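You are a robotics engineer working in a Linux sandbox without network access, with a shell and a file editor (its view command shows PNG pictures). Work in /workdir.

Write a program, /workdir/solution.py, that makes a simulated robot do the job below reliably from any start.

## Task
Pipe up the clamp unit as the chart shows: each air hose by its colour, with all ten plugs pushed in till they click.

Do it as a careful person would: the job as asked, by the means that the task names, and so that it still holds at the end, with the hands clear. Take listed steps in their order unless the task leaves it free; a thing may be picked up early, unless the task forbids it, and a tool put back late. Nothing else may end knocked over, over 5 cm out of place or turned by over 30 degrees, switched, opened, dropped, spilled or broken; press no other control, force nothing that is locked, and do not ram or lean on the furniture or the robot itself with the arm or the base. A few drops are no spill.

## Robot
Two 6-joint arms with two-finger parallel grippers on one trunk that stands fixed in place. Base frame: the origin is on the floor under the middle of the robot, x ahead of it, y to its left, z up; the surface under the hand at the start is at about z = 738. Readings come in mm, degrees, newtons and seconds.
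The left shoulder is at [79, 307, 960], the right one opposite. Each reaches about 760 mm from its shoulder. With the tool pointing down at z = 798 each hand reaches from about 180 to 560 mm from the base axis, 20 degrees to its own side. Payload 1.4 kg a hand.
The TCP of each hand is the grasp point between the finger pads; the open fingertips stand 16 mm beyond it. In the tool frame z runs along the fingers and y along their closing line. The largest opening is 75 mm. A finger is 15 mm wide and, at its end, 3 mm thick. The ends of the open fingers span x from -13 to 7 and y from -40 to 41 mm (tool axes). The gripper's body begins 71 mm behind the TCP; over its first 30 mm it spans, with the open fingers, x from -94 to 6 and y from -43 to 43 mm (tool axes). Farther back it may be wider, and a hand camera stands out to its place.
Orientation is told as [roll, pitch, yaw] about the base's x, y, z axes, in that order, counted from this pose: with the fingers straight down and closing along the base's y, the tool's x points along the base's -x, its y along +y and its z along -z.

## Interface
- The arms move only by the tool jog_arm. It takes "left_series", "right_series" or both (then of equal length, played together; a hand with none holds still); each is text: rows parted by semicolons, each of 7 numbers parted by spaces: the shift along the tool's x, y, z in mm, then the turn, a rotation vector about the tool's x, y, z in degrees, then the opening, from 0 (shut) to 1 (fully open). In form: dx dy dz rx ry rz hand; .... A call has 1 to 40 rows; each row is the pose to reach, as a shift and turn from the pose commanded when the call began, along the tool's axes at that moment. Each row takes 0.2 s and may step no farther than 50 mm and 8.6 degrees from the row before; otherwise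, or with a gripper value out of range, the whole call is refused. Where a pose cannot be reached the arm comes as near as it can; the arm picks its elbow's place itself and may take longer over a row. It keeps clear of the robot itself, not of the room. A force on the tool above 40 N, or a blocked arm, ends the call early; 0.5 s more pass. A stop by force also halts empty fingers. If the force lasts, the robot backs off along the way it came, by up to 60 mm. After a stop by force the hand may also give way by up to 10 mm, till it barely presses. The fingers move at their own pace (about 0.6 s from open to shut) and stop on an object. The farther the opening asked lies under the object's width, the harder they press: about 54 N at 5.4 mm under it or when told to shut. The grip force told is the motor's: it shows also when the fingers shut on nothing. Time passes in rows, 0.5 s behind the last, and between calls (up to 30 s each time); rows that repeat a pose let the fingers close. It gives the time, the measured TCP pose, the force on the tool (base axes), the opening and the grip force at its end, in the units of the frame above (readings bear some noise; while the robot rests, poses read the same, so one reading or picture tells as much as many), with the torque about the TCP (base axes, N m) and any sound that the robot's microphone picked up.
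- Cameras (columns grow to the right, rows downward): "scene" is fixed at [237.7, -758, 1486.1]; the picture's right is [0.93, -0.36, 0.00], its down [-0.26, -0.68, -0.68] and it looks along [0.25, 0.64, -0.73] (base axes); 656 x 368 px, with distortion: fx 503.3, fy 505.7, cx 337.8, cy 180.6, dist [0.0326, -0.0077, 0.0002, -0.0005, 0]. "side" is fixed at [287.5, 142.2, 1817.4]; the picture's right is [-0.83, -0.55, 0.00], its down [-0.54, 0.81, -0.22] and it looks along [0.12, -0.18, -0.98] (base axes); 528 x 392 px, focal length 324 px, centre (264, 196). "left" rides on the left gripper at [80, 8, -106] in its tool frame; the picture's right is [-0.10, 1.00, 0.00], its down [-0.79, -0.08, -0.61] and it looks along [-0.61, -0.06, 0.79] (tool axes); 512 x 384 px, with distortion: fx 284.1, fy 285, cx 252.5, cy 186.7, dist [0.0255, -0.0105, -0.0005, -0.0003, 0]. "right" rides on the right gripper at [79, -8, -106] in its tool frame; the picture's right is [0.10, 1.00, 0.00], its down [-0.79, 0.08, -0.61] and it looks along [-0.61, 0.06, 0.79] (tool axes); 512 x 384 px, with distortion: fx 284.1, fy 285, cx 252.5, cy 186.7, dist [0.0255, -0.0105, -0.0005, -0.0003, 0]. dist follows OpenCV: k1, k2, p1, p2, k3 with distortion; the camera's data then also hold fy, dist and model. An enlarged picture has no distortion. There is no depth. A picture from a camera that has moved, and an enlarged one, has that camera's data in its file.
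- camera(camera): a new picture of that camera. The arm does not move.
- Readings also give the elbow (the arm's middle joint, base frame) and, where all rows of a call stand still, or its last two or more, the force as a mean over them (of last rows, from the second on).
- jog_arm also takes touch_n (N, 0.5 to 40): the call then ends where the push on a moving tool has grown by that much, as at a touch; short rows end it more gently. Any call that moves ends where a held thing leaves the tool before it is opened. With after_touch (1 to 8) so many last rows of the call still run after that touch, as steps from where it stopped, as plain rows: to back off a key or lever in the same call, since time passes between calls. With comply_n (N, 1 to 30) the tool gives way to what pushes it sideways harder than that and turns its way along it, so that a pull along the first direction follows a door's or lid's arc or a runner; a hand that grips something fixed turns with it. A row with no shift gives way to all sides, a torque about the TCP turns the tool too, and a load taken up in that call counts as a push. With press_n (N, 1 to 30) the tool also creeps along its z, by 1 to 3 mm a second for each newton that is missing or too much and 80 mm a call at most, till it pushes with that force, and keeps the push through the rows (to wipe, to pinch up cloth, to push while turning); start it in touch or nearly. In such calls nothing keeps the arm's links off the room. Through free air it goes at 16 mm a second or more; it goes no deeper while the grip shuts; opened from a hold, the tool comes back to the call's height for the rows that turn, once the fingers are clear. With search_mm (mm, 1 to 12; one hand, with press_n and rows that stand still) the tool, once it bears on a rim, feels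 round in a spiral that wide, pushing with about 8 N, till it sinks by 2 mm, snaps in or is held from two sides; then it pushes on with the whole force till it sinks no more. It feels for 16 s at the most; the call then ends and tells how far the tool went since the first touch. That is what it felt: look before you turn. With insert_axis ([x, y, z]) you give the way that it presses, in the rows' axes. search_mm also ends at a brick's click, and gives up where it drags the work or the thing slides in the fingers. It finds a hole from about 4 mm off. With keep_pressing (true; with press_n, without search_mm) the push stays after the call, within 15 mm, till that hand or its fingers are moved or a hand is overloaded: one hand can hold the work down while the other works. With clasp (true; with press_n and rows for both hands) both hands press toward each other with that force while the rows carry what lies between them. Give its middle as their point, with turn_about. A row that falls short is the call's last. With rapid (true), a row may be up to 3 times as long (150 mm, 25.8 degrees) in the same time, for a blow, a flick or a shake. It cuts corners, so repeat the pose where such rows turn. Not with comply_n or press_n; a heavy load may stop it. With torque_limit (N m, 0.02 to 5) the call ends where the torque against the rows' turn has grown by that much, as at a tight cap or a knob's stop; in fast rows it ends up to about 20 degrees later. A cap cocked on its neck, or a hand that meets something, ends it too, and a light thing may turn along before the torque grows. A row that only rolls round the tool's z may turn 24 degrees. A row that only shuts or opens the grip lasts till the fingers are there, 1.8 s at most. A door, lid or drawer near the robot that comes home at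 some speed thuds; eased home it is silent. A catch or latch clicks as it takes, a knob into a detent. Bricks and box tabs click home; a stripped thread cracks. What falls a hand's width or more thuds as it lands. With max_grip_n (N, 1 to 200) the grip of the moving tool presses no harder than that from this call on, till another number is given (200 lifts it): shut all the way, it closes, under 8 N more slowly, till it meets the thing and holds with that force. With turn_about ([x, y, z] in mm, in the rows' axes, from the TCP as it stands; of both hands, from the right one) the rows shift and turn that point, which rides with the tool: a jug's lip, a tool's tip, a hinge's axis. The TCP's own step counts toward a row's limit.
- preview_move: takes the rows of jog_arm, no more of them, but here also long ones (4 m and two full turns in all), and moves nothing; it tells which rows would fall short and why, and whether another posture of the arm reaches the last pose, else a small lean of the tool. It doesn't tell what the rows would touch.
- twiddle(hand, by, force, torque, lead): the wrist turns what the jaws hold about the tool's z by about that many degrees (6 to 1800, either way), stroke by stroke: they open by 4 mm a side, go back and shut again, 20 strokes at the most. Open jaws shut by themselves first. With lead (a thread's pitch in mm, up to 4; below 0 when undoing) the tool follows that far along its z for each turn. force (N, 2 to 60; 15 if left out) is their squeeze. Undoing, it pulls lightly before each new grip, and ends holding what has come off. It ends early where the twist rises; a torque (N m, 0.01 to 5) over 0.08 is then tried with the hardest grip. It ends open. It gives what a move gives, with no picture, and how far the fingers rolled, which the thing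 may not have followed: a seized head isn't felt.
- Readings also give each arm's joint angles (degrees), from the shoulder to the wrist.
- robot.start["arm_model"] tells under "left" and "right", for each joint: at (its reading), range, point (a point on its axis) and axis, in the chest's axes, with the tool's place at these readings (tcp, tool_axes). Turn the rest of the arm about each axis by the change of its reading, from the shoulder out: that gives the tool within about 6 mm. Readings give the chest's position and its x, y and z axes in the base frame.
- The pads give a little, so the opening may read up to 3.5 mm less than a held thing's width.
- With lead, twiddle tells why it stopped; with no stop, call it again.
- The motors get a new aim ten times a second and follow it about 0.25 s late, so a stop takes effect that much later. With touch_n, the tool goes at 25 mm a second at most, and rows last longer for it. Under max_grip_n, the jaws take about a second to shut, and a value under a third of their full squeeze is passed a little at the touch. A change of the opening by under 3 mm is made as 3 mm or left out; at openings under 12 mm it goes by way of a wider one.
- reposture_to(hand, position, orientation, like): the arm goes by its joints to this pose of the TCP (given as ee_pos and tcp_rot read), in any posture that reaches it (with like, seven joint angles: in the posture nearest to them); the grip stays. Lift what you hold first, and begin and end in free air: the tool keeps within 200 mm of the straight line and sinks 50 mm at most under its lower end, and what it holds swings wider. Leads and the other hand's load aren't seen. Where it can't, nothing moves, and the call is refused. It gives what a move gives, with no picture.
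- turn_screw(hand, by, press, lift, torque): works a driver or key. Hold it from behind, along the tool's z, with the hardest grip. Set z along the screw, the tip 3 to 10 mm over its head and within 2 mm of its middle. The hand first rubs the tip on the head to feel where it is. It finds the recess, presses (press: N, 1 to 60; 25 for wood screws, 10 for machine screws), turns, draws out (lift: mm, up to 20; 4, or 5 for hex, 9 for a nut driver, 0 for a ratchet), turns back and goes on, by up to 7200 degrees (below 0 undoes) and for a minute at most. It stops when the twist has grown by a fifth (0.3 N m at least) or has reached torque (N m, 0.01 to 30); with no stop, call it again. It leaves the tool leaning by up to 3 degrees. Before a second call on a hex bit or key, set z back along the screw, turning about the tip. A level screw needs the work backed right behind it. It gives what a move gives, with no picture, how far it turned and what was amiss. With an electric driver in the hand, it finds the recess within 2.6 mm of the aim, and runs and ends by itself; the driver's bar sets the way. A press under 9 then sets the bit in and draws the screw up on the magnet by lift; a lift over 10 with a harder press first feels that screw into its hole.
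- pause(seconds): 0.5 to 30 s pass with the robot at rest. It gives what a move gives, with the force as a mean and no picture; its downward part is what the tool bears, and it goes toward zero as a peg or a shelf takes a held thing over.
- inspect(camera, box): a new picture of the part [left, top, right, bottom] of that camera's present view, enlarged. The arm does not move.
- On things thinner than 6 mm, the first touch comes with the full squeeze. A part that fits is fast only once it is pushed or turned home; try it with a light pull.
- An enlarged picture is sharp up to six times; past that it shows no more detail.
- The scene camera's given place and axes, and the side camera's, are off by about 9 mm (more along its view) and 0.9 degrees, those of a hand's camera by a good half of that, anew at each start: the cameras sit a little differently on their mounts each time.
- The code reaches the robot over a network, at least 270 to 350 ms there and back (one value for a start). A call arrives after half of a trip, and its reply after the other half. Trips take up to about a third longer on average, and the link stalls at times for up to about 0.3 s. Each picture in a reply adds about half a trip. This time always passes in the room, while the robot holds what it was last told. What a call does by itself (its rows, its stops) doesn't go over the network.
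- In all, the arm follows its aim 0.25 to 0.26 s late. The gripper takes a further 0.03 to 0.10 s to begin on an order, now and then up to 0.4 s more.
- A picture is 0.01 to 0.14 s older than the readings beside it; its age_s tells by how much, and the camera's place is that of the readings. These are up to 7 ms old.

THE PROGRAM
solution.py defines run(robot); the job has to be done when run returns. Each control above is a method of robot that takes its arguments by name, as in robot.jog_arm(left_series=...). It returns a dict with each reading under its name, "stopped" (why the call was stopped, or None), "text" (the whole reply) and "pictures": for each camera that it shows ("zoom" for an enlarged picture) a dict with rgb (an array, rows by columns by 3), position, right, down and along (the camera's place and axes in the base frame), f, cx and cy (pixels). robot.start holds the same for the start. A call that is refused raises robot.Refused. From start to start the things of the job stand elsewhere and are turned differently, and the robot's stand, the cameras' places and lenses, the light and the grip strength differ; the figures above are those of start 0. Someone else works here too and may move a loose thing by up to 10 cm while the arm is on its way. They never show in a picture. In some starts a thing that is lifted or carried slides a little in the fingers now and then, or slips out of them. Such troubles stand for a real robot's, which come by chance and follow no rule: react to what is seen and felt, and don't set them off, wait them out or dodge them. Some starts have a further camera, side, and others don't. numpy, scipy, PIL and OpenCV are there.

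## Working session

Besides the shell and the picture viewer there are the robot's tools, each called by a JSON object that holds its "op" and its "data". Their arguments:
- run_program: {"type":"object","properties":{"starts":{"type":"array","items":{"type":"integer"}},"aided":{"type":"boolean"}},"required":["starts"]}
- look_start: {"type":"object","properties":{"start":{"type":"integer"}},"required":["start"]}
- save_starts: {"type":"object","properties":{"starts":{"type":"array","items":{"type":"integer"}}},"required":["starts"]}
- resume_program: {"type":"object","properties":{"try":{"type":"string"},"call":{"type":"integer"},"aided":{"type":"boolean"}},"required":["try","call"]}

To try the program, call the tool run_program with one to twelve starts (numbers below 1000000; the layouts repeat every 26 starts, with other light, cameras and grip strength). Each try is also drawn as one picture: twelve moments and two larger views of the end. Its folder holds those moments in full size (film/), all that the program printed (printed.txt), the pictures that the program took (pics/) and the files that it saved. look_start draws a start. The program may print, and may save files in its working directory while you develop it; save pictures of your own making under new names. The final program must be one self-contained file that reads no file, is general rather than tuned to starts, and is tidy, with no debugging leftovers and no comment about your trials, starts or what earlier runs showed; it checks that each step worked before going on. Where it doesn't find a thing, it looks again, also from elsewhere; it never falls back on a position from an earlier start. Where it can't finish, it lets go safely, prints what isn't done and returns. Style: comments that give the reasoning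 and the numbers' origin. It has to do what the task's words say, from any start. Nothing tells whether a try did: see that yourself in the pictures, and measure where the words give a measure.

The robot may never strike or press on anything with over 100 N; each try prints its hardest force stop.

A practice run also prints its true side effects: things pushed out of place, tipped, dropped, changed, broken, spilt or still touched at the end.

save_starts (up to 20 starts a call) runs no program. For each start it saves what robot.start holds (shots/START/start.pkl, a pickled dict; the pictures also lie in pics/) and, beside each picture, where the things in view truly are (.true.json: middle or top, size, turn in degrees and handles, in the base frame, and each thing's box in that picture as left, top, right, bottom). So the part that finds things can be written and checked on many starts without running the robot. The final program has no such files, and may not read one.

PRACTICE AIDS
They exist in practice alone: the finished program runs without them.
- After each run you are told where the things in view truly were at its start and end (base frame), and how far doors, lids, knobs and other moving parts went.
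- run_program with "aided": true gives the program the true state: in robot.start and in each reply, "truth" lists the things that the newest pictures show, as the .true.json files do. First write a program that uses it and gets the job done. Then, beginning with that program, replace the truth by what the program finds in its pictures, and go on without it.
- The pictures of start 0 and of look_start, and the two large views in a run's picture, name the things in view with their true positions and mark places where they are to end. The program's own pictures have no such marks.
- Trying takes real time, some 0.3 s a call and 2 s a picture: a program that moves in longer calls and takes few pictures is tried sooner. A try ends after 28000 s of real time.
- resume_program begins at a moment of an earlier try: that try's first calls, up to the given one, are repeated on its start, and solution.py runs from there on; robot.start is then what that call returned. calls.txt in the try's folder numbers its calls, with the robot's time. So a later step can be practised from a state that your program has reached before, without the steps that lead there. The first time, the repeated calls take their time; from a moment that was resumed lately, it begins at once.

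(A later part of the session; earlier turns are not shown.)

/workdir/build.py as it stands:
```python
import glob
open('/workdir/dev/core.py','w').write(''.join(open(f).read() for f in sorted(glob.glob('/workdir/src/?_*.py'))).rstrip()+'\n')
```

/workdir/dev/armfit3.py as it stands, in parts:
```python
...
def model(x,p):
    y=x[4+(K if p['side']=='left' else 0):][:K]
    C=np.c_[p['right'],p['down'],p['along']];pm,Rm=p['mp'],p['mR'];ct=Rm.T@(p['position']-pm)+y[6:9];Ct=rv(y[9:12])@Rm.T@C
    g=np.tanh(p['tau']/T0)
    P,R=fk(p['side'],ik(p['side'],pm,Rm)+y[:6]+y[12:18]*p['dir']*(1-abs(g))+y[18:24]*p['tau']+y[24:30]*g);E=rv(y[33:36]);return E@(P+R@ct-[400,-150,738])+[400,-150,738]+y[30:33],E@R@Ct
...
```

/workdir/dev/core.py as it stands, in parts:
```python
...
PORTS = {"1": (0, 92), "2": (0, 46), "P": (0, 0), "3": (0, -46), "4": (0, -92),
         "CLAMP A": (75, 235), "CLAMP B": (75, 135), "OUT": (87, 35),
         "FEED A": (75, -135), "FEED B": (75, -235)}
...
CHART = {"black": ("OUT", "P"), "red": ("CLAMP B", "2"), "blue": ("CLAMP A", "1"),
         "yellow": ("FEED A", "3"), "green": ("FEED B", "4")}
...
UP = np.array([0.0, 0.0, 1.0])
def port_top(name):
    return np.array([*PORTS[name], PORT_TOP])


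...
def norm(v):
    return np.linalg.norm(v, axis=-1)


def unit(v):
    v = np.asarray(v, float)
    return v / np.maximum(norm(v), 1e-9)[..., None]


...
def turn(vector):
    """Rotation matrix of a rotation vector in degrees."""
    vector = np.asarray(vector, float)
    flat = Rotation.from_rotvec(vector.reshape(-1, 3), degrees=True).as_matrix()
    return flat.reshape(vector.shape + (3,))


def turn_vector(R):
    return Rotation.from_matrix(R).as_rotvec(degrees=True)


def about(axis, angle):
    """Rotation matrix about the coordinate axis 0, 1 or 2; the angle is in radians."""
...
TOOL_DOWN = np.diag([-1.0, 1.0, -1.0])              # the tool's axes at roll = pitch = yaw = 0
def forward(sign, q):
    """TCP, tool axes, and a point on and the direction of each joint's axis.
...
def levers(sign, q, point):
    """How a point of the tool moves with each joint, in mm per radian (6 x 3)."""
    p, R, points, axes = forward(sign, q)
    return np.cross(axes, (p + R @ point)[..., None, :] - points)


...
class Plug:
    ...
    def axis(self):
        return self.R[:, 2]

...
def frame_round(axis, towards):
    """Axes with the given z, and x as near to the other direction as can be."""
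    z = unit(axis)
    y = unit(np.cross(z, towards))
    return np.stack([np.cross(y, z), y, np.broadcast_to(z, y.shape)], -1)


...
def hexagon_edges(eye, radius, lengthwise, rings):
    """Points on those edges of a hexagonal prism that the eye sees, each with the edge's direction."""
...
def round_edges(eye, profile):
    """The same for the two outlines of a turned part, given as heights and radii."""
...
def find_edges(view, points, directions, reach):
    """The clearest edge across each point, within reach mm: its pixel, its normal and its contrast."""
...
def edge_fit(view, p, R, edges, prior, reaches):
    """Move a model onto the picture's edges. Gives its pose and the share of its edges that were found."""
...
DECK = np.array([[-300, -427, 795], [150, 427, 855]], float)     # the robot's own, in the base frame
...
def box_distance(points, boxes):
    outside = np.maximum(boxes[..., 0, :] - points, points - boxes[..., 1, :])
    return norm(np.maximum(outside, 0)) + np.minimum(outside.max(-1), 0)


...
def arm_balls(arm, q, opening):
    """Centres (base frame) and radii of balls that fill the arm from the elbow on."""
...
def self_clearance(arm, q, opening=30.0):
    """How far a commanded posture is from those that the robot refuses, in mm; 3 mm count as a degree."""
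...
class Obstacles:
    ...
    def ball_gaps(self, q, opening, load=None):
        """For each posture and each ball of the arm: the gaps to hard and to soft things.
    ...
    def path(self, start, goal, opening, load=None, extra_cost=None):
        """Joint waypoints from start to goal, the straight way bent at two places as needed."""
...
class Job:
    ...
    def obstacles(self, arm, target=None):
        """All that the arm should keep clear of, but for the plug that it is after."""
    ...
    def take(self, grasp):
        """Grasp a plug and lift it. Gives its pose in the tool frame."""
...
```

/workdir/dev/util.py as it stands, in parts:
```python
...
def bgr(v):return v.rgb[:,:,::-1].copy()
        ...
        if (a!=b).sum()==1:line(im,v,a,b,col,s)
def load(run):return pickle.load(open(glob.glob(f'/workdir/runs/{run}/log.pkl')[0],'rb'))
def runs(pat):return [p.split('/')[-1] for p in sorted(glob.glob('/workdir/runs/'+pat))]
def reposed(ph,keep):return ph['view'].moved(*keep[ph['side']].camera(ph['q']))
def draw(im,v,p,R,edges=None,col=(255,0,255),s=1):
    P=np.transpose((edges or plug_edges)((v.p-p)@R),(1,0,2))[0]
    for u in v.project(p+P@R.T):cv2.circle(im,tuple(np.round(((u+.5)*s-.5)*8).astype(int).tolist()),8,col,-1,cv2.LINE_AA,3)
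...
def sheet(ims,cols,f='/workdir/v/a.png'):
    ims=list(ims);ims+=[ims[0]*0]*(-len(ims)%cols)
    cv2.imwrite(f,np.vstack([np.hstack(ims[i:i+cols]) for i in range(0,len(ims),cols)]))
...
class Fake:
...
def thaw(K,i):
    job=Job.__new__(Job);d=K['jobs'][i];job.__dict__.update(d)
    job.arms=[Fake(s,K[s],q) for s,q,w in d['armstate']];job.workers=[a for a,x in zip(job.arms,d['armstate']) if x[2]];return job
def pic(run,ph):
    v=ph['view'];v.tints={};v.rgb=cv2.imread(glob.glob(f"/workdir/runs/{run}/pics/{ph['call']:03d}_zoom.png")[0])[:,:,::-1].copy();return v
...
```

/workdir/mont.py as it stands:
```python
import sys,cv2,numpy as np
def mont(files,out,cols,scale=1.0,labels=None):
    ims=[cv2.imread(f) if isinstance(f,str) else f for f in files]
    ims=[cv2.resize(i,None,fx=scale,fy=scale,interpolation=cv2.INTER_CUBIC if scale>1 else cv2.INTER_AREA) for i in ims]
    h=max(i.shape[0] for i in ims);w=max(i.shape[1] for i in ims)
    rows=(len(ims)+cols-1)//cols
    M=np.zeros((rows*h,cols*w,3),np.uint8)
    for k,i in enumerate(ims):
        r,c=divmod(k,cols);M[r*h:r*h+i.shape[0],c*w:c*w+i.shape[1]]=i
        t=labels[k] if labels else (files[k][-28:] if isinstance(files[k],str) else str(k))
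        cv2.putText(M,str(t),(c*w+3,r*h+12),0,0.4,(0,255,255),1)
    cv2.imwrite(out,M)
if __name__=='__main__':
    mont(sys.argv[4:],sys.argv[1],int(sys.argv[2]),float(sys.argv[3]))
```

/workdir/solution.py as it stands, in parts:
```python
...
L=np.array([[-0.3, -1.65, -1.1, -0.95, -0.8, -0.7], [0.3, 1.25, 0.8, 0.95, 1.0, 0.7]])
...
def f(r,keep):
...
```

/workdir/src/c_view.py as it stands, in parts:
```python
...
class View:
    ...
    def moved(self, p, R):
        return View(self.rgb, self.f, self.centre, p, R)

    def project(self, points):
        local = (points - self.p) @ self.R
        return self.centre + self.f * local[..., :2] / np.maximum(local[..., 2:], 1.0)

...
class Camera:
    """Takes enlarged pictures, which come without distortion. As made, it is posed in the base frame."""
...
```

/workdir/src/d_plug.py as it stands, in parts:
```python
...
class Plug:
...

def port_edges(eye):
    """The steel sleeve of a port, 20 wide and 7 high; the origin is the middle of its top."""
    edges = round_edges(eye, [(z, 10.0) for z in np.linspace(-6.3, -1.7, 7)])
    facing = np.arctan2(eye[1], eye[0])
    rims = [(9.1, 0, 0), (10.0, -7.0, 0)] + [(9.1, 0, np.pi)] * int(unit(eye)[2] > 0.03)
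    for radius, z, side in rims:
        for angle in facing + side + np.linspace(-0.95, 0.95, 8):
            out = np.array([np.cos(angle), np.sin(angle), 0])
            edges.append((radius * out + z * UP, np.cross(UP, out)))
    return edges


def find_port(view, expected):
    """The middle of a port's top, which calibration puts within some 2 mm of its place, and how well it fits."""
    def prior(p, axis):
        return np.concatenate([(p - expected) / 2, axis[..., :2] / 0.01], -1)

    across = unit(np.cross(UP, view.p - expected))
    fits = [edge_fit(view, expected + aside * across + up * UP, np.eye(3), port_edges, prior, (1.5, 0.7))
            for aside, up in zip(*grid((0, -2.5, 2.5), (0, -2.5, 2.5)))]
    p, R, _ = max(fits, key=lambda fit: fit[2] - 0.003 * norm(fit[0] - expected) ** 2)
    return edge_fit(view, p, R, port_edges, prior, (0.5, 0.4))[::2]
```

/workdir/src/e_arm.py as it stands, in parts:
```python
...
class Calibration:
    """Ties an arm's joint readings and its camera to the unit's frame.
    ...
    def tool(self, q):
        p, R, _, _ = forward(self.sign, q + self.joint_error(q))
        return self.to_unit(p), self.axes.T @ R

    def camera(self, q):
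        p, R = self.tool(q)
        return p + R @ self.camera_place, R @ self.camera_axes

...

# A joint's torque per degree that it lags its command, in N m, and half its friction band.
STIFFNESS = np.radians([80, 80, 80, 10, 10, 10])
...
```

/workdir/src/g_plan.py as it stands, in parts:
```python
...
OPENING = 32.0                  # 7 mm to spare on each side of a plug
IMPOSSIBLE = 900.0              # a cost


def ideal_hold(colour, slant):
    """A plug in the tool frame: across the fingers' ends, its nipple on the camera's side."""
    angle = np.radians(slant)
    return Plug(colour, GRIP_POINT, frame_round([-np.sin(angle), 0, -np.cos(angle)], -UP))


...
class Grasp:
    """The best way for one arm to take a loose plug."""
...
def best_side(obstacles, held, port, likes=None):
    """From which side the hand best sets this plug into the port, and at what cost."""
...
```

```bash
cd /workdir/dev; python3 - <<'E'
from util import *
np.set_printoptions(precision=2)
PH,K=load('025_start17');D=K['D']
for d in D[66:72]:print(d[3],d[4]-d[3],d[5]-d[3],d[6],d[7])
for i in range(0,len(D),6):
    d=D[i:i+6];q=np.array([x[3] for x in d]);s=np.array([x[4] for x in d]);t=np.array([x[5] for x in d]);P=np.array([x[6] for x in d])
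    if d[0][2].sum()==2:
        prev=np.array([x[5] for x in D[i-1:i+5]]);q=np.where(d[0][2],q,prev)
    print(d[0][:2],d[0][2].sum(),'told mean',(t-q).mean(0)*d[0][8],'sd',(t-q).std(0,ddof=1),'pos sd',(P-forward(1,np.array([x[3] for x in d]))[0]).std(0,ddof=1))
s=np.array([x[4] for x in D]);t=np.array([x[5] for x in D]);P=np.array([x[6] for x in D])
for sl in(slice(0,48),slice(48,96)):
    print((s-t)[sl].mean(0),(s-t)[sl].std(0),(P-forward(1,t)[0])[sl].mean(0),(P-forward(1,t)[0])[sl].std(0))
E
```

```text
[  0.08  49.71  51.1   59.87 120.27 -70.37] [ 0.07 -0.01 -0.01 -0.51 -0.04 -0.03] [ 0.12 -0.01  0.1  -0.57  0.03 -0.03] [586.5, -418.1, 953.9] [-30.5, 19.4, 59.8]
[  0.14  49.7   51.09  59.83 119.89 -70.4 ] [ 0.12 -0.09  0.27 -0.42  0.17 -0.04] [ 0.16  0.    0.01 -0.23  0.21  0.  ] [585.9, -416.7, 952.9] [-30.2, 19.4, 60.1]
[  0.26  49.61  51.36  59.8  120.07 -70.44] [ 0.04  0.18 -0.35 -0.07  0.2   0.08] [ 0.04  0.09 -0.26 -0.2   0.23  0.04] [585.8, -416.8, 953.3] [-30.2, 19.6, 60.0]
[  0.3   49.79  51.    60.14 120.22 -70.36] [-0.05 -0.   -0.02  0.08 -0.27 -0.05] [ 0.   -0.09  0.1  -0.04 -0.22 -0.04] [584.4, -416.6, 952.4] [-29.6, 19.6, 60.3]
[  0.25  49.79  50.98  60.12 119.88 -70.41] [ 0.03 -0.05  0.05 -0.36  0.23  0.01] [ 0.05 -0.09  0.22 -0.42  0.22  0.01] [585.7, -416.7, 953.3] [-30.1, 19.5, 60.1]
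[  0.27  49.73  51.03  59.79 119.87 -70.41] [ 0.01  0.05 -0.03 -0.23 -0.11  0.04] [ 0.03 -0.03  0.07 -0.29 -0.17  0.01] [586.7, -415.8, 952.5] [-30.1, 19.1, 60.2]
(0.8, 1) 6 told mean [-0.05  0.21  0.18  0.01  0.03  0.01] sd [0.13 0.15 0.09 0.16 0.09 0.16] pos sd [0.59 0.69 0.89]
(0.8, 1) 2 told mean [-0.05 -0.02  0.   -0.17  0.02 -0.  ] sd [0.05 0.04 0.   0.1  0.19 0.  ] pos sd [0.55 0.36 0.32]
(0.8, 3) 6 told mean [-0.03  0.09  0.23 -0.2   0.13  0.05] sd [0.12 0.1  0.18 0.11 0.06 0.15] pos sd [0.54 0.64 0.48]
(0.8, 3) 2 told mean [-0.03  0.   -0.02 -0.28  0.03 -0.  ] sd [0.05 0.   0.08 0.16 0.11 0.  ] pos sd [0.57 0.35 0.43]
(1.5, 2) 6 told mean [-0.08  0.24  0.1   0.04  0.02 -0.02] sd [0.07 0.12 0.12 0.21 0.12 0.08] pos sd [0.9  0.4  0.28]
(1.5, 2) 2 told mean [-0.03 -0.02  0.   -0.14 -0.09 -0.02] sd [0.05 0.04 0.   0.14 0.09 0.04] pos sd [0.53 0.42 0.27]
(1.5, 5) 6 told mean [-0.02  0.17  0.18 -0.04  0.12  0.04] sd [0.12 0.08 0.1  0.12 0.19 0.09] pos sd [0.76 0.5  0.54]
(1.5, 5) 2 told mean [-0.05 -0.02  0.   -0.07 -0.07 -0.02] sd [0.05 0.04 0.09 0.15 0.14 0.04] pos sd [0.76 0.26 0.34]
(0.8, 1) 6 told mean [-0.06 -0.08  0.05  0.14  0.01 -0.02] sd [0.09 0.13 0.48 0.28 0.15 0.07] pos sd [0.92 0.45 2.64]
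(0.8, 1) 2 told mean [-0.03 -0.02  0.03 -0.24 -0.01 -0.02] sd [0.05 0.04 0.05 0.23 0.09 0.04] pos sd [0.75 0.49 0.39]
(0.8, 3) 6 told mean [-0.09 -0.3   0.59 -0.16  0.02 -0.12] sd [0.01 0.1  0.35 0.15 0.18 0.15] pos sd [0.97 0.26 1.54]
(0.8, 3) 2 told mean [-0.03 -0.02  0.02 -0.29 -0.05 -0.02] sd [0.05 0.04 0.12 0.19 0.2  0.04] pos sd [0.65 0.4  0.57]
(1.5, 2) 6 told mean [ 0.01 -0.27  0.39 -0.22 -0.04 -0.07] sd [0.08 0.3  0.33 0.33 0.15 0.2 ] pos sd [0.61 0.74 1.42]
(1.5, 2) 2 told mean [-0.03  0.   -0.08 -0.09 -0.03  0.02] sd [0.05 0.06 0.16 0.26 0.11 0.04] pos sd [0.76 0.25 1.04]
(1.5, 5) 6 told mean [-0.11 -0.18  0.38 -0.04 -0.03 -0.06] sd [0.06 0.32 0.23 0.41 0.18 0.18] pos sd [1.35 0.58 2.89]
(1.5, 5) 2 told mean [-0.05 -0.02  0.   -0.19 -0.08 -0.02] sd [0.05 0.04 0.   0.27 0.15 0.04] pos sd [0.5  0.44 0.34]
[-0.03  0.01  0.03 -0.05 -0.   -0.03] [0.03 0.05 0.07 0.07 0.04 0.06] [-0.01 -0.19 -0.2 ] [0.24 0.23 0.27]
[-0.02 -0.    0.05 -0.05 -0.01 -0.02] [0.03 0.07 0.14 0.11 0.04 0.04] [ 0.01 -0.16 -0.17] [0.18 0.33 0.37]
```

```bash
cd /workdir
python3 - <<'E'
s=open('src/e_arm.py').read()
a=s.index("# A joint's torque per degree");
s=s[:a]+'''# Measured on the arms: a joint's torque in N m for each degree that the command leads it, the
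# leads at which friction lets it turn backwards and forwards, and how exactly it then stops.
STIFFNESS = np.radians([80, 80, 80, 10, 10, 10])
LEADS = np.array([[-0.3, -1.65, -1.1, -0.95, -0.8, -0.7], [0.3, 1.2, 0.65, 1.05, 0.95, 0.7]])
SCATTER = np.array([0.1, 0.2, 0.25, 0.2, 0.15, 0.15])
RUN_UP = 0.8                                        # a joint that breaks loose jumps by about half of this
FULL_OPENING = 75.0


class Arm:
    """Drives one arm by joint angles and keeps track of the pose last commanded."""

    def __init__(self, robot, side, sounds):
        self.robot, self.side, self.sounds = robot, side, sounds
        self.sign = 1 if side == "right" else -1
        self.read(robot.start)
        self.camera = Camera(robot, side)
        p, R = forward(self.sign, self.q)[:2]
        self.model = Calibration(self.sign, (self.camera.p - p) @ R, R.T @ self.camera.R)
        self.opening = min(self.width, FULL_OPENING)
        self.leads = LEADS.copy()
        self.resync()

    def read(self, reply):
        # The third joint angle is a dummy. The others are rounded, which the TCP's place makes up for.
        told = np.delete(np.array(reply[self.side + "_joint angles"], float), 2)
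        rest = reply[self.side + "_ee_pos"] - forward(self.sign, told)[0]
        self.q = told + np.degrees(rest @ np.linalg.pinv(levers(self.sign, told, np.zeros(3)), 0.1))
        self.width = reply[self.side + "_grip_width"]
        self.force = np.array(reply[self.side + "_wrist_force"], float)
        if reply.get("heard"):
            self.sounds.append(str(reply["heard"]))

    def resync(self):
        """Rows count from the commanded pose, which is never told: so command the present one."""
        self.command = self.q.copy()
        p, R = forward(self.sign, self.command)[:2]
        angles = Rotation.from_matrix(R @ TOOL_DOWN).as_euler("xyz", degrees=True)
        try:
            self.read(self.robot.reposture_to(hand=self.side, position=p.tolist(), orientation=angles.tolist(),
                                              like=np.insert(self.command, 2, 0).tolist()))
        except self.robot.Refused:
            pass                                    # then the measured pose is the best guess

    def pose(self):
        return self.model.tool(self.q)

    def series(self, commands):
        p0, R0 = forward(self.sign, self.command)[:2]
        p, R = forward(self.sign, np.array(commands))[:2]
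        rows = np.c_[(p - p0) @ R0, turn_vector(R0.T @ R), np.full(len(p), self.opening / FULL_OPENING)]
        return {self.side + "_series": "; ".join(" ".join("%.3f" % value for value in row) for row in rows)}

    def play(self, commands, rapid=False):
        """Send one row for each set of joint angles. False if the robot cut them short."""
        for first in range(0, len(commands), 40):
            part = commands[first:first + 40]
            reply = self.robot.jog_arm(**self.series(part), rapid=rapid)
            self.read(reply)
            self.command = part[-1]
            if reply["stopped"] or "out of reach" in reply["text"]:
                self.resync()
                return False
        return True

    def spaced(self, waypoints, pace=1.0):
        """Rows through the waypoints, each within the 50 mm and 8.6 degrees that a row may take."""
        rows, last = [], self.command
        for q in waypoints:
            p, R = forward(self.sign, np.linspace(last, q, 11))[:2]
            steps = max(norm(np.diff(p, axis=0)).max() / 45,
                        norm(turn_vector(R[1:] @ R[:-1].transpose(0, 2, 1))).max() / 8)
            rows += list(np.linspace(last, q, int(10 * steps / pace) + 2)[1:])
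            last = q
        return rows

    def lead(self, way=0.0):
        """The leads that turn the joints this way (-1 or 1), or leave them to their friction (0)."""
        return self.leads.mean(0) + way * (self.leads[1] - self.leads[0]) / 2

    def move(self, waypoints, pace=1.0):
        """Go through joint waypoints, and wait three rows for the joints to come to rest."""
        commands, last = [], self.q
        for q in waypoints:
            lead = self.lead(0.9 * np.clip((q - last) / 0.3, -1, 1))
            commands += [last + 0.05 * (q - last) + lead, q + lead]
            last = q
        return self.play(self.spaced(commands, pace) + 3 * commands[-1:])

    def creep(self, turns):
        """Turn some joints by a little. One that has less than RUN_UP to go first backs off upwards."""
        downwards = np.where(levers(self.sign, self.q, np.zeros(3))[:, 2] > 1, -1, 1)
        short = (abs(turns) < RUN_UP) & (turns != 0)
        way = np.where(short, downwards, np.sign(turns))
        goal = self.q + turns
        start = np.where(short, goal - way * RUN_UP, self.q)
        back = 2 * [start + self.lead(-way * short)]
        forth = list(np.linspace(start, goal, 4) + self.lead(way))
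        if self.play(self.spaced(back + forth) + 3 * forth[-1:]):
            self.leads += 0.4 * np.clip(goal - self.q, -0.5, 0.5) * [way < 0, way > 0]
            self.leads = np.clip(self.leads, LEADS - 0.6, LEADS + 0.6)

    def sweeps(self, point):
        """How a point of the tool moves in the unit's frame, in mm for each degree of each joint."""
        return np.radians(levers(self.sign, self.q, point)) @ self.model.axes

    def steer(self, point, shift, gauges):
        """Shift a point of the tool, using those few joints that will leave the least error.

        Each row of gauges is a direction divided by the error that can be borne in it."""
        effect, wanted = self.sweeps(point) @ gauges.T, gauges @ shift
        options = []
        for used in itertools.product((0, 1), repeat=6):
            part = effect * np.c_[list(used)]
            turns = np.linalg.solve(part @ part.T + 0.04 * np.eye(6), part @ wanted) * used     # 5 degrees are too many
            error = np.sum((turns @ part - wanted) ** 2) + np.sum((SCATTER[:, None] * part) ** 2) + 0.04 * turns @ turns
            options.append((error, turns))
        self.creep(min(options[1:], key=lambda option: option[0])[1])

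    def grip(self, opening):
        self.opening = opening
        return self.play(self.spaced(3 * [self.q + self.lead()]))

    def photo(self, target=None, span=None):
        self.camera.p, self.camera.R = self.model.camera(self.q)
        return self.camera.photo(target, span)


'''
open('src/e_arm.py','w').write(s)
E
cd dev; python3 - <<'E'
from util import *
ims=[]
for run in('019_start0','019_start12'):
    PH,K=load(run)
    idx=[i for i,p in enumerate(PH) if any(f[0]=='port' for f in p['fits'])]
    print(run,len(idx))
    for i in idx[2::max(1,len(idx)//2)][:2]:
        ph=PH[i];v=pic(run,ph);f=[f for f in ph['fits'] if f[0]=='port'][0];v=v.moved(f[1],f[2]);s=3
        im=cv2.resize(bgr(v),None,fx=s,fy=s,interpolation=cv2.INTER_CUBIC);draw(im,v,f[3],f[4],port_edges,s=s)
        u=(v.project(f[3])*s).astype(int);im=cv2.copyMakeBorder(im,300,300,300,300,0)[u[1]+80:u[1]+400,u[0]+50:u[0]+550];ims.append(im[::-1,::-1])
sheet(ims,2)
E
```

```text
019_start0 43Traceback (most recent call last):
  File "<stdin>", line 8, in <module>
  File "/workdir/dev/util.py", line 50, in pic
    v=ph['view'];v.tints={};v.rgb=cv2.imread(glob.glob(f"/workdir/runs/{run}/pics/{ph['call']:03d}_zoom.png")[0])[:,:,::-1].copy();return v
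                                             ~~~~~~~~~~~~~~~~~~~~~~~~~~~~~~~~~~~~~~~~~~~~~~~~~~~~~~~~~~~~~~~~^^^
IndexError: list index out of range
```

View /workdir/v/a.png

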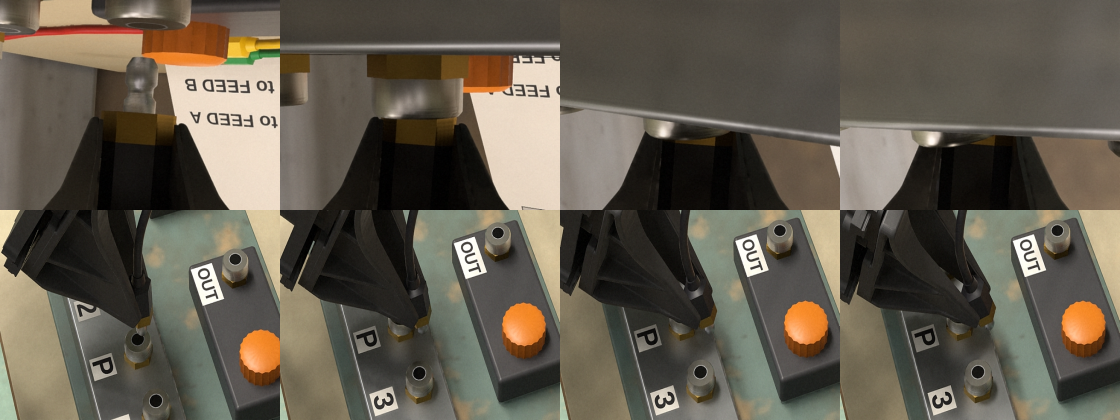

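```bash
cd /workdir; ls runs/019_start0/pics | grep png | head -40 | tr '\n' ' '; echo; ls runs/019_start0/pics | grep -c zoom.png;  ls runs/019_start0/pics | grep -c png; ls runs/023_start0/pics | grep png | tr '\n' ' '; cd dev; python3 -c "
from util import *
PH,K=load('019_start0');print(len(PH),[p['call'] for p in PH[:12]])"; du -sh /workdir/runs; df -h /workdir | tail -1
```

```text
000_left.png 000_right.png 000_scene.png 000_side.png 006_zoom.png 007_zoom.png 008_zoom.png 009_zoom.png 012_zoom.png 014_zoom.png 017_zoom.png 019_zoom.png 022_zoom.png 026_zoom.png 029_zoom.png 031_zoom.png 034_zoom.png 039_zoom.png 041_zoom.png 044_zoom.png 046_zoom.png 049_zoom.png 051_zoom.png 054_zoom.png 056_zoom.png 059_zoom.png 062_zoom.png 063_zoom.png 064_zoom.png 065_zoom.png 066_zoom.png 067_zoom.png 068_zoom.png 070_zoom.png 071_zoom.png 072_zoom.png 073_zoom.png 074_zoom.png 075_zoom.png 076_zoom.png 
230
234
111_left.png 113_right.png 115_scene.png 116_side.png 117_zoom.png 118_zoom.png 119_zoom.png 122_zoom.png 123_zoom.png 126_zoom.png 127_zoom.png 130_zoom.png 131_zoom.png 134_zoom.png 135_zoom.png 230 [5, 6, 7, 8, 10, 12, 14, 16, 18, 21, 23, 25]
981M	/workdir/runs
/dev/vda        252G  2.7G   79G   4% /
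```

```bash
cd /workdir/dev; python3 - <<'E'
s=open('util.py').read()
s=s.replace("""def load(run):return pickle.load(open(glob.glob(f'/workdir/runs/{run}/log.pkl')[0],'rb'))""","""def load(run):
    PH,K=pickle.load(open(glob.glob(f'/workdir/runs/{run}/log.pkl')[0],'rb'))
    F=sorted(glob.glob(f'/workdir/runs/{run}/pics/*_zoom.png'),key=lambda f:int(f.split('/')[-1].split('_')[0]))
    for p,f in zip(PH,F):p['file']=f
    return PH,K""")
s=s.replace("""glob.glob(f"/workdir/runs/{run}/pics/{ph['call']:03d}_zoom.png")[0]""","ph['file']")
s+="""import os
if os.path.exists('/workdir/v/a.png'):os.remove('/workdir/v/a.png')
"""
open('util.py','w').write(s)
E
python3 - <<'E'
from util import *
ims=[]
for run in('019_start0','019_start12'):
    PH,K=load(run)
    idx=[i for i,p in enumerate(PH) if any(f[0]=='port' for f in p['fits'])]
    print(run,len(idx))
    for i in idx[2::max(1,len(idx)//4)][:4]:
        ph=PH[i];v=pic(run,ph);f=[f for f in ph['fits'] if f[0]=='port'][0];v=v.moved(f[1],f[2]);s=3
        im=cv2.resize(bgr(v),None,fx=s,fy=s,interpolation=cv2.INTER_CUBIC);draw(im,v,f[3],f[4],port_edges,s=s)
        u=(v.project(f[3])*s).astype(int);im=cv2.copyMakeBorder(im,300,300,300,300,0)[u[1]+80:u[1]+400,u[0]+50:u[0]+550];ims.append(im[::-1,::-1])
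sheet(ims,2)
E
```

```text
019_start0 43
019_start12 0
```

View /workdir/v/a.png

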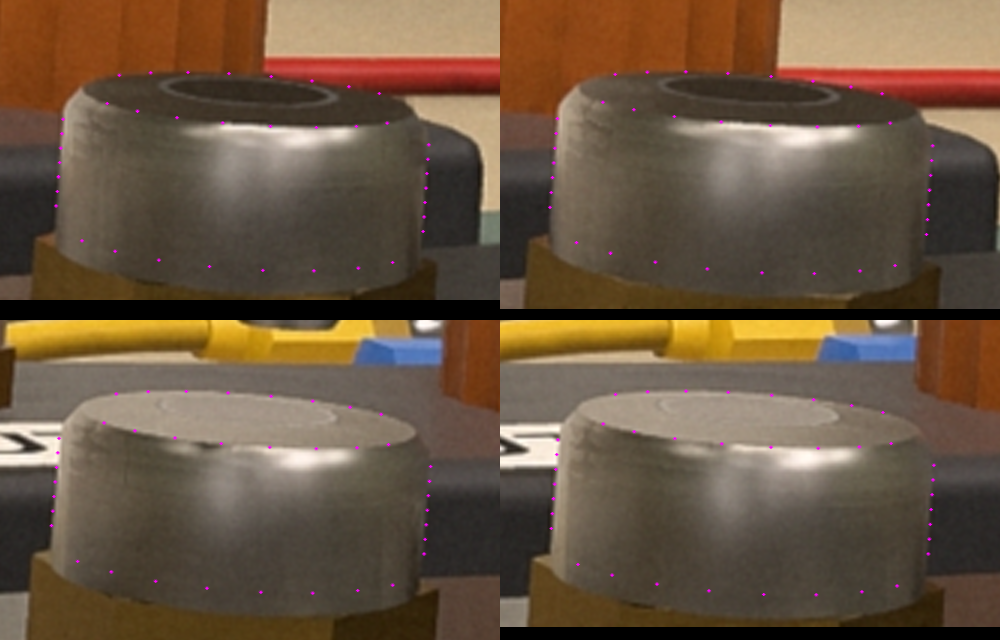

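```bash
cd /workdir/dev; cat > t_port.py <<'E'
from util import *
import core
def mk(x):
    rs,rt,zb,rn,roll=x
    T=turn([0,0,roll])
    def edges(eye):
        e=round_edges(eye,[(z,rs) for z in np.linspace(-7.3,-1.7,8)]);k=[0]*len(e)
        facing=np.arctan2(eye[1],eye[0])
        for n,(radius,z,side) in enumerate([(rt,0,0),(rs,zb,0)]+[(rt,0,np.pi)]*int(unit(eye)[2]>.03)):
            for a in facing+side+np.linspace(-1.15,1.15,10):
                o=np.array([np.cos(a),np.sin(a),0]);e.append((radius*o+z*UP,np.cross(UP,o)));k.append(n+1)
        h=[(T@p,T@d) for p,d in hexagon_edges(eye@T,rn,np.linspace(-12.4,-9.2,5),())]
        edges.kind=np.array(k+[4]*len(h));return e+h
    return edges
PH,K=load('019_start0');V=[]
for ph in PH:
    for f in ph['fits']:
        if f[0]=='port':
            n=min(PORTS,key=lambda n:norm(port_top(n)-f[3]));V.append([pic('',ph).moved(f[1],f[2]),f[3],port_top(n),n])
def fit(x,reach):
    out=[]
    for v,p,e,n in V:
        pr=lambda p,axis:np.concatenate([(p-e)/4,axis[...,:2]/.01],-1)
        out.append(edge_fit(v,p,np.eye(3),mk(x),pr,reach))
    return out
for roll in(0,15,30,45):print(roll,np.mean([o[2] for o in fit([9.8,9,-8.1,11.2,roll],(1,.5))]))
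np.set_printoptions(precision=2)
for roll in(0,30):
  x=np.array([9.8,9,-8.1,11.2,roll])
  for it in range(3):
    F=fit(x,(1,.5,.4));obs=[]
    for (v,*_),(p,R,s) in zip(V,F):
        eye=(v.p-p)@R;P,D=np.transpose(mk(x)(eye),(1,0,2));obs.append((eye,*find_edges(v,p+P@R.T,D@R.T,.4)))
    def res(y):
        r=[]
        for (v,*_),(p,R,s),(eye,u,nn,c) in zip(V,F,obs):
            P=np.transpose(mk([x[0],*y,x[4]])(eye),(1,0,2))[0];r.append(np.sum((v.project(p+P@R.T)-u)*nn,1)*np.clip((c-2)/8,0,1))
        return np.concatenate(r)
    x[1:4]=least_squares(res,x[1:4],loss='cauchy',f_scale=.4).x
    d=np.array([(p-e)@frame_round(UP,e-v.p) for (v,_,e,n),(p,R,s) in zip(V,F)]);N=np.array([v[3] for v in V])
    print(x,np.mean([f[2] for f in F]).round(2),np.mean([turn_vector(f[1]) for f in F],0),[(n,d[N==n].mean(0),d[N==n].std(0)) for n in set(N)])
E
python3 t_port.py
```

```text
0 0.5571545548542689
15 0.5724093257618389
30 0.5844051484539687
45 0.5982758304181522
[ 9.8   8.99 -8.08 10.85  0.  ] 0.55 [-0.02  0.05 -2.9 ] [(np.str_('P'), array([ 0.08, -0.58, -0.43]), array([0.47, 0.3 , 0.16])), (np.str_('2'), array([ 0.14, -0.31, -0.34]), array([0.46, 0.78, 0.67]))]
[ 9.8   8.98 -8.07 10.83  0.  ] 0.6 [-0.04  0.04 -0.5 ] [(np.str_('P'), array([ 0.05, -0.58, -0.43]), array([0.46, 0.3 , 0.15])), (np.str_('2'), array([ 0.24, -0.3 , -0.36]), array([0.42, 0.78, 0.66]))]
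[ 9.8   8.97 -8.06 10.82  0.  ] 0.61 [-0.05  0.03 -0.29] [(np.str_('P'), array([-0.02, -0.58, -0.43]), array([0.46, 0.3 , 0.16])), (np.str_('2'), array([ 0.18, -0.3 , -0.36]), array([0.43, 0.78, 0.65]))]
[ 9.8   8.99 -8.08 11.23 30.  ] 0.57 [-0.01  0.05 -2.99] [(np.str_('P'), array([ 0.03, -0.58, -0.42]), array([0.46, 0.3 , 0.16])), (np.str_('2'), array([ 0.21, -0.3 , -0.35]), array([0.46, 0.78, 0.67]))]
[ 9.8   8.98 -8.06 11.24 30.  ] 0.58 [-0.03  0.04 -3.36] [(np.str_('P'), array([-0.05, -0.58, -0.42]), array([0.45, 0.3 , 0.16])), (np.str_('2'), array([ 0.12, -0.3 , -0.34]), array([0.45, 0.78, 0.65]))]
[ 9.8   8.97 -8.05 11.25 30.  ] 0.58 [-0.04  0.03 -3.41] [(np.str_('P'), array([-0.11, -0.58, -0.41]), array([0.45, 0.3 , 0.16])), (np.str_('2'), array([ 0.08, -0.3 , -0.34]), array([0.44, 0.78, 0.65]))]
```

```bash
cd /workdir; python3 - <<'E'
s=open('src/d_plug.py').read()
a=s.index("def port_edges");b=s.index("def find_port")
s=s[:a]+'''def port_edges(eye):
    """A port: a bevelled steel sleeve on a brass nut. The origin is the middle of its top."""
    edges = round_edges(eye, [(z, 9.8) for z in np.linspace(-7.3, -1.7, 8)])
    facing = np.arctan2(eye[1], eye[0])
    rims = [(9.0, 0, 0), (9.8, -8.05, 0)] + [(9.0, 0, np.pi)] * int(unit(eye)[2] > 0.03)
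    for radius, z, side in rims:
        for angle in facing + side + np.linspace(-1.15, 1.15, 8):
            out = np.array([np.cos(angle), np.sin(angle), 0])
            edges.append((radius * out + z * UP, np.cross(UP, out)))
    return edges + hexagon_edges(eye, 10.8, np.linspace(-12.4, -9.2, 3), ())


'''+s[b:]
s=s.replace("(p - expected) / 2, axis","(p - expected) / 1.5, axis")
open('src/d_plug.py','w').write(s)
s=open('src/g_plan.py').read()
s=s.replace('''IMPOSSIBLE = 900.0              # a cost
''','''IMPOSSIBLE = 900.0              # a cost
GRIP_POINT = np.array([-3.0, 0, 11.5])              # where a plug's axis passes between the pads
GRIP_HEIGHT = 2.5               # on the plug; it keeps the fingertips 3.5 mm off the port when the plug is home
''')
s=s.replace('''    return Plug(colour, GRIP_POINT, frame_round([-np.sin(angle), 0, -np.cos(angle)], -UP))''','''    axis = np.array([-np.sin(angle), 0, -np.cos(angle)])
    return Plug(colour, GRIP_POINT - GRIP_HEIGHT * axis, frame_round(axis, -UP))''')
open('src/g_plan.py','w').write(s)
E
python3 build.py; cd dev; python3 - <<'E'
from util import *
PH,K=load('019_start12');job=thaw(K,0)
print(K['right'].origin,K['right'].x[5])
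for c in CHART:
  for plug in job.loose[c]:
    for arm in job.workers:
        ob=job.obstacles(arm,plug);g=Grasp(ob,plug,[0]*4)
        if np.isfinite(g.cost):
            h,s=ob.ball_gaps(g.q[None],OPENING);print(c,plug.p,plug.axis[2].round(2),arm.side,round(g.cost),g.slant,g.q.round(),h.min().round(1),h.argmin(),'side',g.side[2].round(2),[round(min(9999,best_side(ob,ideal_hold(c,58),p)[1])) for p in CHART[c]])
E
```

```text
[441.1  98.6 749.9] 1.2709089028067015
black [ 168.7 -231.4    8.1] -0.0 left 7902 62 [ 34.  80.  44.   7.  86. 115.] -7.2 16 side 0.77 [3, 4]
black [ 168.7 -231.4    8.1] -0.0 right 7840 62 [ 32.  79.  41.  36. 134. -58.] -7.2 16 side 0.77 [3, 1]
black [164.2  91.2   8.2] 0.0 left 5548 62 [ 26.  81.  35.  50. 128. -61.] -5.0 6 side 0.86 [3, 4]
black [164.2  91.2   8.2] 0.0 right 15958 62 [ 39.  85.  36.   3.  91. 115.] -9.1 12 side 0.69 [3, 1]
red [ 252.3 -267.4    8.3] -0.01 right 9834 62 [ 25.  85.  37.  12. 131. -77.] -9.1 16 side 0.64 [2, 0]
red [227.1  55.    8.6] -0.0 left 11421 62 [ 28.  91.  26.  22. 139. -67.] -10.6 13 side 0.56 [3, 4]
red [227.1  55.    8.6] -0.0 right 23815 62 [ 35.  97.  26. -15.  94. 103.] -18.3 13 side 0.41 [2, 0]
blue [195.5 -98.1   8.8] -0.01 left 3466 62 [ 18.  84.  30.  35.  67. 103.] -2.9 16 side 0.9 [4, 5]
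blue [220.4 224.9   9.2] -0.0 left 3063 62 [ 10.  80.  36.  42. 120. -85.] -2.5 6 side 0.91 [4, 5]
yellow [264.5 -53.1   8.6] -0.01 left 7476 62 [ 13.  88.  28.  17.  71. 101.] -6.8 16 side 0.76 [1, 3]
yellow [262.6 270.2   8.7] 0.0 left 6180 62 [  5.  89.  22.  36. 120. -87.] -5.6 6 side 0.82 [1, 3]
green [277.1 154.6   8. ] -0.0 left 10166 62 [ 16.  89.  29.  16. 127. -81.] -9.4 6 side 0.64 [2, 3]
```

```bash
cd /workdir/dev; python3 - <<'E'
from util import *
B=pickle.load(open('boards.pkl','rb'))
for k in range(26):
    (x,y,z,yaw),P=B[k];R=about(2,np.radians(yaw));s='%2d (%3.0f,%4.0f,%3.0f) '%(k,x,y,yaw)
    for c in sorted(P,key=lambda c:np.mean([p[0] for p in P[c]])):
        W=np.array([R@p+[x,y,0] for p in P[c]]);L=np.linspace(W[0],W[-1],30)
        d=min(norm(L[:,:2]-[60,s_]).min() for s_ in(300,-300));m=L.mean(0)
        s+=' %s(%3.0f,%4.0f) %3.0f%s'%(c[:3],m[0],m[1],d,' ' if len(W)==2 else '?')
    print(s)
for k in range(100,120):print(k,k%26,np.round(B[k][0]),end=';')
E
```

```text
 0 (406,-140, -3)  bla(560,-183) 498  blu(587, -89) 534  red(613,-315) 553  yel(654,-103) 599  gre(697,-121) 645 
 1 (268,  11,  5)  bla(446, -35) 409  blu(452,  92) 376  red(516, -42) 462  yel(520,  55) 436  gre(568,  -1) 512 
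 2 (225,  20, -4)  bla(375, -55) 313  red(427,  12) 370  blu(451, 112) 424  yel(490,  34) 448  gre(539, -72) 493 
 3 (328, -88, -8)  bla(469,-170) 388  blu(537, -33) 452  red(551,-201) 467  yel(611, -17) 541  gre(612,-201) 531 
 4 (451, -19, -2)  bla(618, -62) 547  blu(655,  45) 607  red(673, -39) 614  yel(724,  21) 657  gre(760, -50) 700 
 5 (375,-120, -4)  bla(510,-221) 455  blu(541,  33) 481  red(596,-196) 536  yel(624, -93) 558  gre(656,-158) 589 
 6 (450, -55, -7)  bla(596,-101) 520  blu(652,   5) 582  red(681,-177) 619  gre(745, -70) 685  yel(760,  15) 703 
 7 (274, -86,  4)  bla(396,-167) 355  red(406,-146) 335  blu(464,  -6) 390  yel(520, -88) 479  gre(558,-152) 500 
 8 (232,-189,-11)  bla(358,-310) 294  blu(432, -81) 355  red(429,-279) 362  gre(466,-209) 388  yel(500,-138) 411 
 9 (452, -78,-10)  bla(614,-140) 522  blu(672, -39) 587  red(673,-161) 579  yel(737, -40) 650  gre(745,-103) 646 
10 (274,-147,-15)  bla(434,-202) 335  red(462,-190) 332  blu(472,-274) 410  yel(542,-158) 451  gre(547,-315) 479 
11 (359,-165, -6)  bla(517,-222) 449  blu(564, -75) 480  red(562,-320) 502  yel(601, -39) 506  gre(620,-169) 571 
12 (457,  80,  1)  bla(625,  26) 570  blu(665, 160) 613  red(699,  -9) 640  yel(719, 206) 657  gre(740,  93) 673 
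13 (372,-221,-13)  bla(508,-297) 435  blu(560,-180) 478  red(599,-318) 536  yel(658,-220) 566  gre(662,-304) 583 
14 (473, 144,  7)  bla(575, 112) 438  blu(608, 206) 509  yel(679, 215) 588  gre(729,  32) 667  red(720, 146) 677 
15 (307,  35, 11)  bla(459,  29) 351  blu(479, 136) 359  red(540,  50) 462  yel(548, 154) 465  gre(589,  -1) 544 
16 (375, -20, 13)  bla(552, -29) 482  blu(559,  68) 463  red(604,  -4) 538  yel(631, 186) 487  gre(696, -12) 631 
17 (490, -59, -9)  bla(637,-160) 551  blu(676, -73) 591  red(682,-128) 620  yel(731,   5) 683  gre(784,-144) 692 
18 (278,  45,  9)  bla(455,  12) 382  blu(462, 132) 366  red(500,  67) 427  yel(545, 119) 473  gre(570, 192) 482 
19 (222,  15,  8)  bla(388,   5) 334  blu(401,  69) 325  red(452, -35) 404  yel(481, 110) 418  gre(527, -26) 484 
20 (453, -26, -3)  bla(614, -55) 549  blu(665,  37) 613  yel(680,  32) 573  red(713, -70) 594  gre(750,-166) 697 
21 (350, -97,  1)  blu(425, 188) 382  bla(508,-174) 451  red(586,-166) 530  yel(624,-114) 513  gre(648,-123) 588 
22 (416, 116,-13)  bla(564, -26) 489  blu(628, 143) 589  red(644, -40) 567  yel(674,  83) 594  gre(696, -47) 603 
23 (410,-119,-10)  bla(562,-214) 485  blu(627, -57) 533  yel(612,-175) 501  red(624,-282) 564  gre(687,-253) 617 
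24 (394, -20, -1)  blu(561, 166) 430  red(587, -86) 494  bla(660,  12) 555  yel(662,  52) 612  gre(689, -97) 622 
25 (352,  27,  4)  bla(525, -38) 470  blu(535,  88) 452  red(568,  22) 504  yel(576, 122) 485  gre(630,   7) 584 
100 22 [422. 102. 749. -13.];101 23 [ 420. -114.  741.  -10.];102 24 [ 313. -319.  749.  -47.];103 25 [347.  35. 737.   5.];104 0 [ 458. -166.  749.   -3.];105 1 [ 370. -267.  748.  -40.];106 2 [226.  23. 734.  -4.];107 3 [ 321. -101.  734.   -8.];108 4 [463. -34. 743.  -2.];109 5 [477. -98. 743.  -3.];110 6 [359. -46. 742.  -7.];111 7 [ 413. -236.  746.  -41.];112 8 [ 218. -182.  730.  -11.];113 9 [351. -91. 741. -10.];114 10 [ 283. -127.  742.  -15.];115 11 [396. 149. 745.  -6.];116 12 [360.  32. 733.   1.];117 13 [ 365. -208.  735.  -13.];118 14 [266.  20. 736.   6.];119 15 [396. 289. 749.  56.];
```

```bash
cd /workdir
grep -B3 -A12 "push lead" runs/019_start3/trace.txt | head -40 | cut -c1-250; cat dev/t_self2.py | head -40
```

```text
119   213    settle err [-0.2  0.2  7.4] [0.11, -1.14, -0.1, 1.18, 0.2, -0.02]
120   213    hold #76 [-0.3 -0.1 -0.8] slant 58.1 y 0.2 s0.61 w16.9
120   213    port [ 2.1  1.2 -0.1] f0.66 TIP [-1.9 -0.  -2.8] lean [-0.2 -0. ] F [-0.6 -1.9  3.9]
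121   216    push lead [ 0.   1.1  0.2 -1.2 -4.5 -0.1] q [ 58.6  36.  111.4  47.6 144.8 104.3] F [ 0.6 -2.   4.2] p [-10.1   6.6  58.7]
122   218    push lead [-0.1  2.8  0.4 -2.1 -9.  -0.2] q [ 58.8  35.9 112.2  46.3 144.6 104.7] F [ 0.3 -3.6 11.4] p [-11.4   7.2  56.1]
123   219 ##   !call 123 jog_arm {'right hand out of reach, approached as far as the arm can': "row 1 (row 1: the arm would meet the robot's body; short by 10.0 mm and 2.0 degrees)"}
124   220    push lead [ 0.1  0.3 -0.2  0.3 -0.7  0.6] q [ 58.7  35.6 112.4  46.1 145.2 104.2] F [-1.6 -0.8  2.8] p [-9.7  6.7 58.2]
125   222 ##   !call 125 jog_arm {'right hand out of reach, approached as far as the arm can': "row 3 (row 3: the arm would meet the robot's body; short by 23.0 mm and 5.0 degrees)"}
126   223    push lead [-0.   0.2 -0.  -0.  -0.6  0.2] q [ 58.6  35.7 112.4  45.9 145.2 104.4] F [-0.6  0.4  2.2] p [-9.4  6.4 57.5]
127   224 ##   !call 127 jog_arm {'right hand out of reach, approached as far as the arm can': "row 3 (row 3: the arm would meet the robot's body; short by 14.0 mm and 3.0 degrees)"}
128   225    push lead [ 0.1  0.3 -0.3  0.3 -0.7  0.5] q [ 58.6  35.6 112.6  45.7 145.2 104.2] F [-0.3  0.2  2.5] p [-9.6  6.3 57.5]
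129   227 ##   !call 129 jog_arm {'right hand out of reach, approached as far as the arm can': "row 3 (row 3: the arm would meet the robot's body; short by 20.0 mm and 5.0 degrees)"}
130   228    push lead [-0.   0.3 -0.2  0.3 -0.7  0.5] q [ 58.6  35.6 112.6  45.6 145.2 104.2] F [-1.3  0.6  2.5] p [-9.3  6.3 57.4]
131   229 ##   !call 131 jog_arm {'right hand out of reach, approached as far as the arm can': "row 3 (row 3: the arm would meet the robot's body; short by 14.0 mm and 3.0 degrees)"}
132   230    push lead [ 0.   0.3 -0.2  0.2 -0.7  0.4] q [ 58.6  35.6 112.6  45.7 145.2 104.2] F [-0.2 -0.7  2.2] p [-9.4  6.3 57.4]
133   232 ##   !call 133 jog_arm {'right hand out of reach, approached as far as the arm can': "row 3 (row 3: the arm would meet the robot's body; short by 25.0 mm and 6.0 degrees)"}
134   233    push lead [ 0.   0.3 -0.2  0.2 -0.7  0.5] q [ 58.7  35.6 112.6  45.6 145.2 104.2] F [0.8 0.3 3.3] p [-9.8  6.6 57.4]
135   234 ##   !call 135 jog_arm {'right hand out of reach, approached as far as the arm can': "row 3 (row 3: the arm would meet the robot's body; short by 18.0 mm and 4.0 degrees)"}
136   236    push lead [ 0.   0.3 -0.2  0.3 -0.7  0.5] q [ 58.6  35.6 112.6  45.7 145.2 104.2] F [0.6 0.4 2.8] p [-9.5  6.3 57.5]
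137   236    hold #77 [-0.3  0.2 -0.8] slant 57.9 y 0.1 s0.60 w16.9
137   236    port [1.5 0.7 0.2] f0.58 TIP [-2.2  0.5 -8.9] lean [ 0.1 -1.6] F [0.2 0.7 2.8]
138   238 ##   !call 138 jog_arm {'right hand out of reach, approached as far as the arm can': "row 3 (row 3: the arm would meet the robot's body; short by 12.0 mm and 3.0 degrees)"}
139   239    push lead [-0.   0.3 -0.3  0.4 -0.7  0.5] q [ 58.6  35.6 112.7  45.6 145.2 104.2] F [-0.7  0.5  3.2] p [-9.3  6.1 57.2]
140   240    push lead [ 0.   1.4  0.9 -2.1 -5.3 -0.1] q [ 58.6  35.8 112.5  45.7 144.8 104.4] F [-0.9  1.   8.6] p [-10.2   6.7  56. ]
141   241    push lead [ 0.1  0.3  0.  -0.5 -1.6  0.3] q [ 58.6  35.6 112.6  45.6 145.2 104.2] F [-0.5  0.   2.9] p [-9.2  6.4 57.3]
141   241 ## the black plug did not click in port P
143   244 ##   !call 143 jog_arm {'right hand out of reach, approached as far as the arm can': "row 4 (row 4: the arm would meet the robot's body; short by 9.0 mm and 0.0 degrees)"}
144   245    move let_go<step<work 1 r [ 63.  34. 108.  57. 144. 111.] [-31.  20.  81.] err [ 6.8 -2.9 -6.6]
170   245  survey black ['p[185.2  81.4  22.7] tilt 33 az 23 s0.80', 'p[103.7 -25.4  20.5] tilt 41 az -63 s0.51']
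171   245  choose cost 17 slant 54 [ 16.  54.  92.   6.  35. -96.]
171   245 ## black hose to P, right arm
172   276    move go<take<step 3 r [  14.   46.   97.   12.   34. -100.] [179.  44.  60.] err [-0.2 -0.5  4. ]
173   276    look #105 p[196.1 120.8  13.1] tilt 65 az 58 s0.70 in tool [ 17.8 -16.2  77.1]
173   276 ## the black plug cannot be taken as it lies
175   280    move let_go<step<work 1 r [  10.   42.   97.   22.   34. -107.] [184.  11.  88.] err [ 1.  -1.3 -3.7]
202   280  survey black ['p[196.6 121.2  13.6] tilt 65 az 58 s0.82', 'p[103.5 -22.   20.6] tilt 41 az -63 s0.45']
203   280  choose cost 15 slant 58 [  7.  74.  50.  70. 119. -71.]
exec(open('t_self.py').read().split('def dist')[0])
import re
pts['f1']=p+R@np.array([-3,40,16.]);pts['f2']=p+R@np.array([-3,-40,16.])
sh=np.array([float(re.search(r'short by ([\d.]+)',o['text']).group(1)) if b else 0 for (q,o),b in zip(D,bad)])
I=[]
for n in ('cam','tcp','wrist','knuckle'):
  for ax,z0 in((2,1100),(1,350)):
    im=np.full((480,400,3),255,np.uint8);s=1 if ax==2 else .5
    for x in range(50,400,50):cv2.line(im,(x,0),(x,480),(220,)*3);cv2.putText(im,str(x),(x-10,475),0,.35,(0,0,0))
    for z in range(-600,1100,100):v=int((z0-z)*s);cv2.line(im,(0,v),(400,v),(220,)*3);cv2.putText(im,str(z),(0,v),0,.35,(0,0,0))
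    for x,b,d in zip(pts[n],bad,sh):
        if ax==1 or abs(x[1])<400:cv2.circle(im,(int(x[0]),int((z0-x[ax])*s)),2,((0,0,255) if d>15 else (255,0,255)) if b else (0,160,0),-1)
    cv2.putText(im,n,(150,12),0,.5,(0,0,0));I.append(im)
cv2.imwrite('/workdir/v/a.png',np.vstack([np.hstack(I[::2]),np.hstack(I[1::2])]))
```

```bash
cd /workdir/dev; head -12 t_self.py; python3 - <<'E'
from util import *
PH,K=load('019_start0');arm=Fake('right',K['right'])
q=np.array([58.8,35.9,112.2,46.3,144.6,104.7]);L=np.array([-0.1,2.8,0.4,-2.1,-9,-.2])
for k in(0,1,1.1,1.35,1.7):
    Q=q+k*L;c,r=arm_balls(arm,Q,17);g=box_distance(c,DECK)-r;print(k,self_clearance(arm,Q).round(1),g.argmin(),c[g.argmin()],g.min().round(1))
Q=np.array([63,34,108,57,144,111.]);c,r=arm_balls(arm,Q,17);g=box_distance(c,DECK)-r;print(self_clearance(arm,Q).round(1),g.argmin(),c[g.argmin()])
E
```

```text
from core import *
import pickle,re
np.set_printoptions(precision=0,suppress=True,linewidth=200)
D=pickle.load(open('/workdir/runs/015_start0/prev.pkl','rb'))
Q=[]
for P,t in D:
    m=re.search(r"\(row (\d+): the arm would meet the robot's body; short by ([\d.]+)",t)
    if m and int(m[1])>5:p,R=P[int(m[1])-1];Q.append(inverse(1,p+[float(m[2]),0,0],R))
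    elif m:print('early',inverse(1,*P[3]),t[-150:][:0],m[1],m[2])
Q=np.array(Q);Q=Q[np.isfinite(Q).all(1)]
p,R,P,A=forward(1,Q)
T=lambda *v:p+R@np.array(v,float)
0 17.5 26 [195.9  -2.4 787.5] 29.5
1 3.2 26 [177.2   6.3 777.9] 15.2
1.1 2.1 26 [175.4   7.1 777.1] 14.1
1.35 -0.2 26 [171.    9.2 775.3] 11.8
1.7 -2.4 26 [165.   12.1 773.1] 9.6
-0.9 26 [178.1  14.1 813.9]
```

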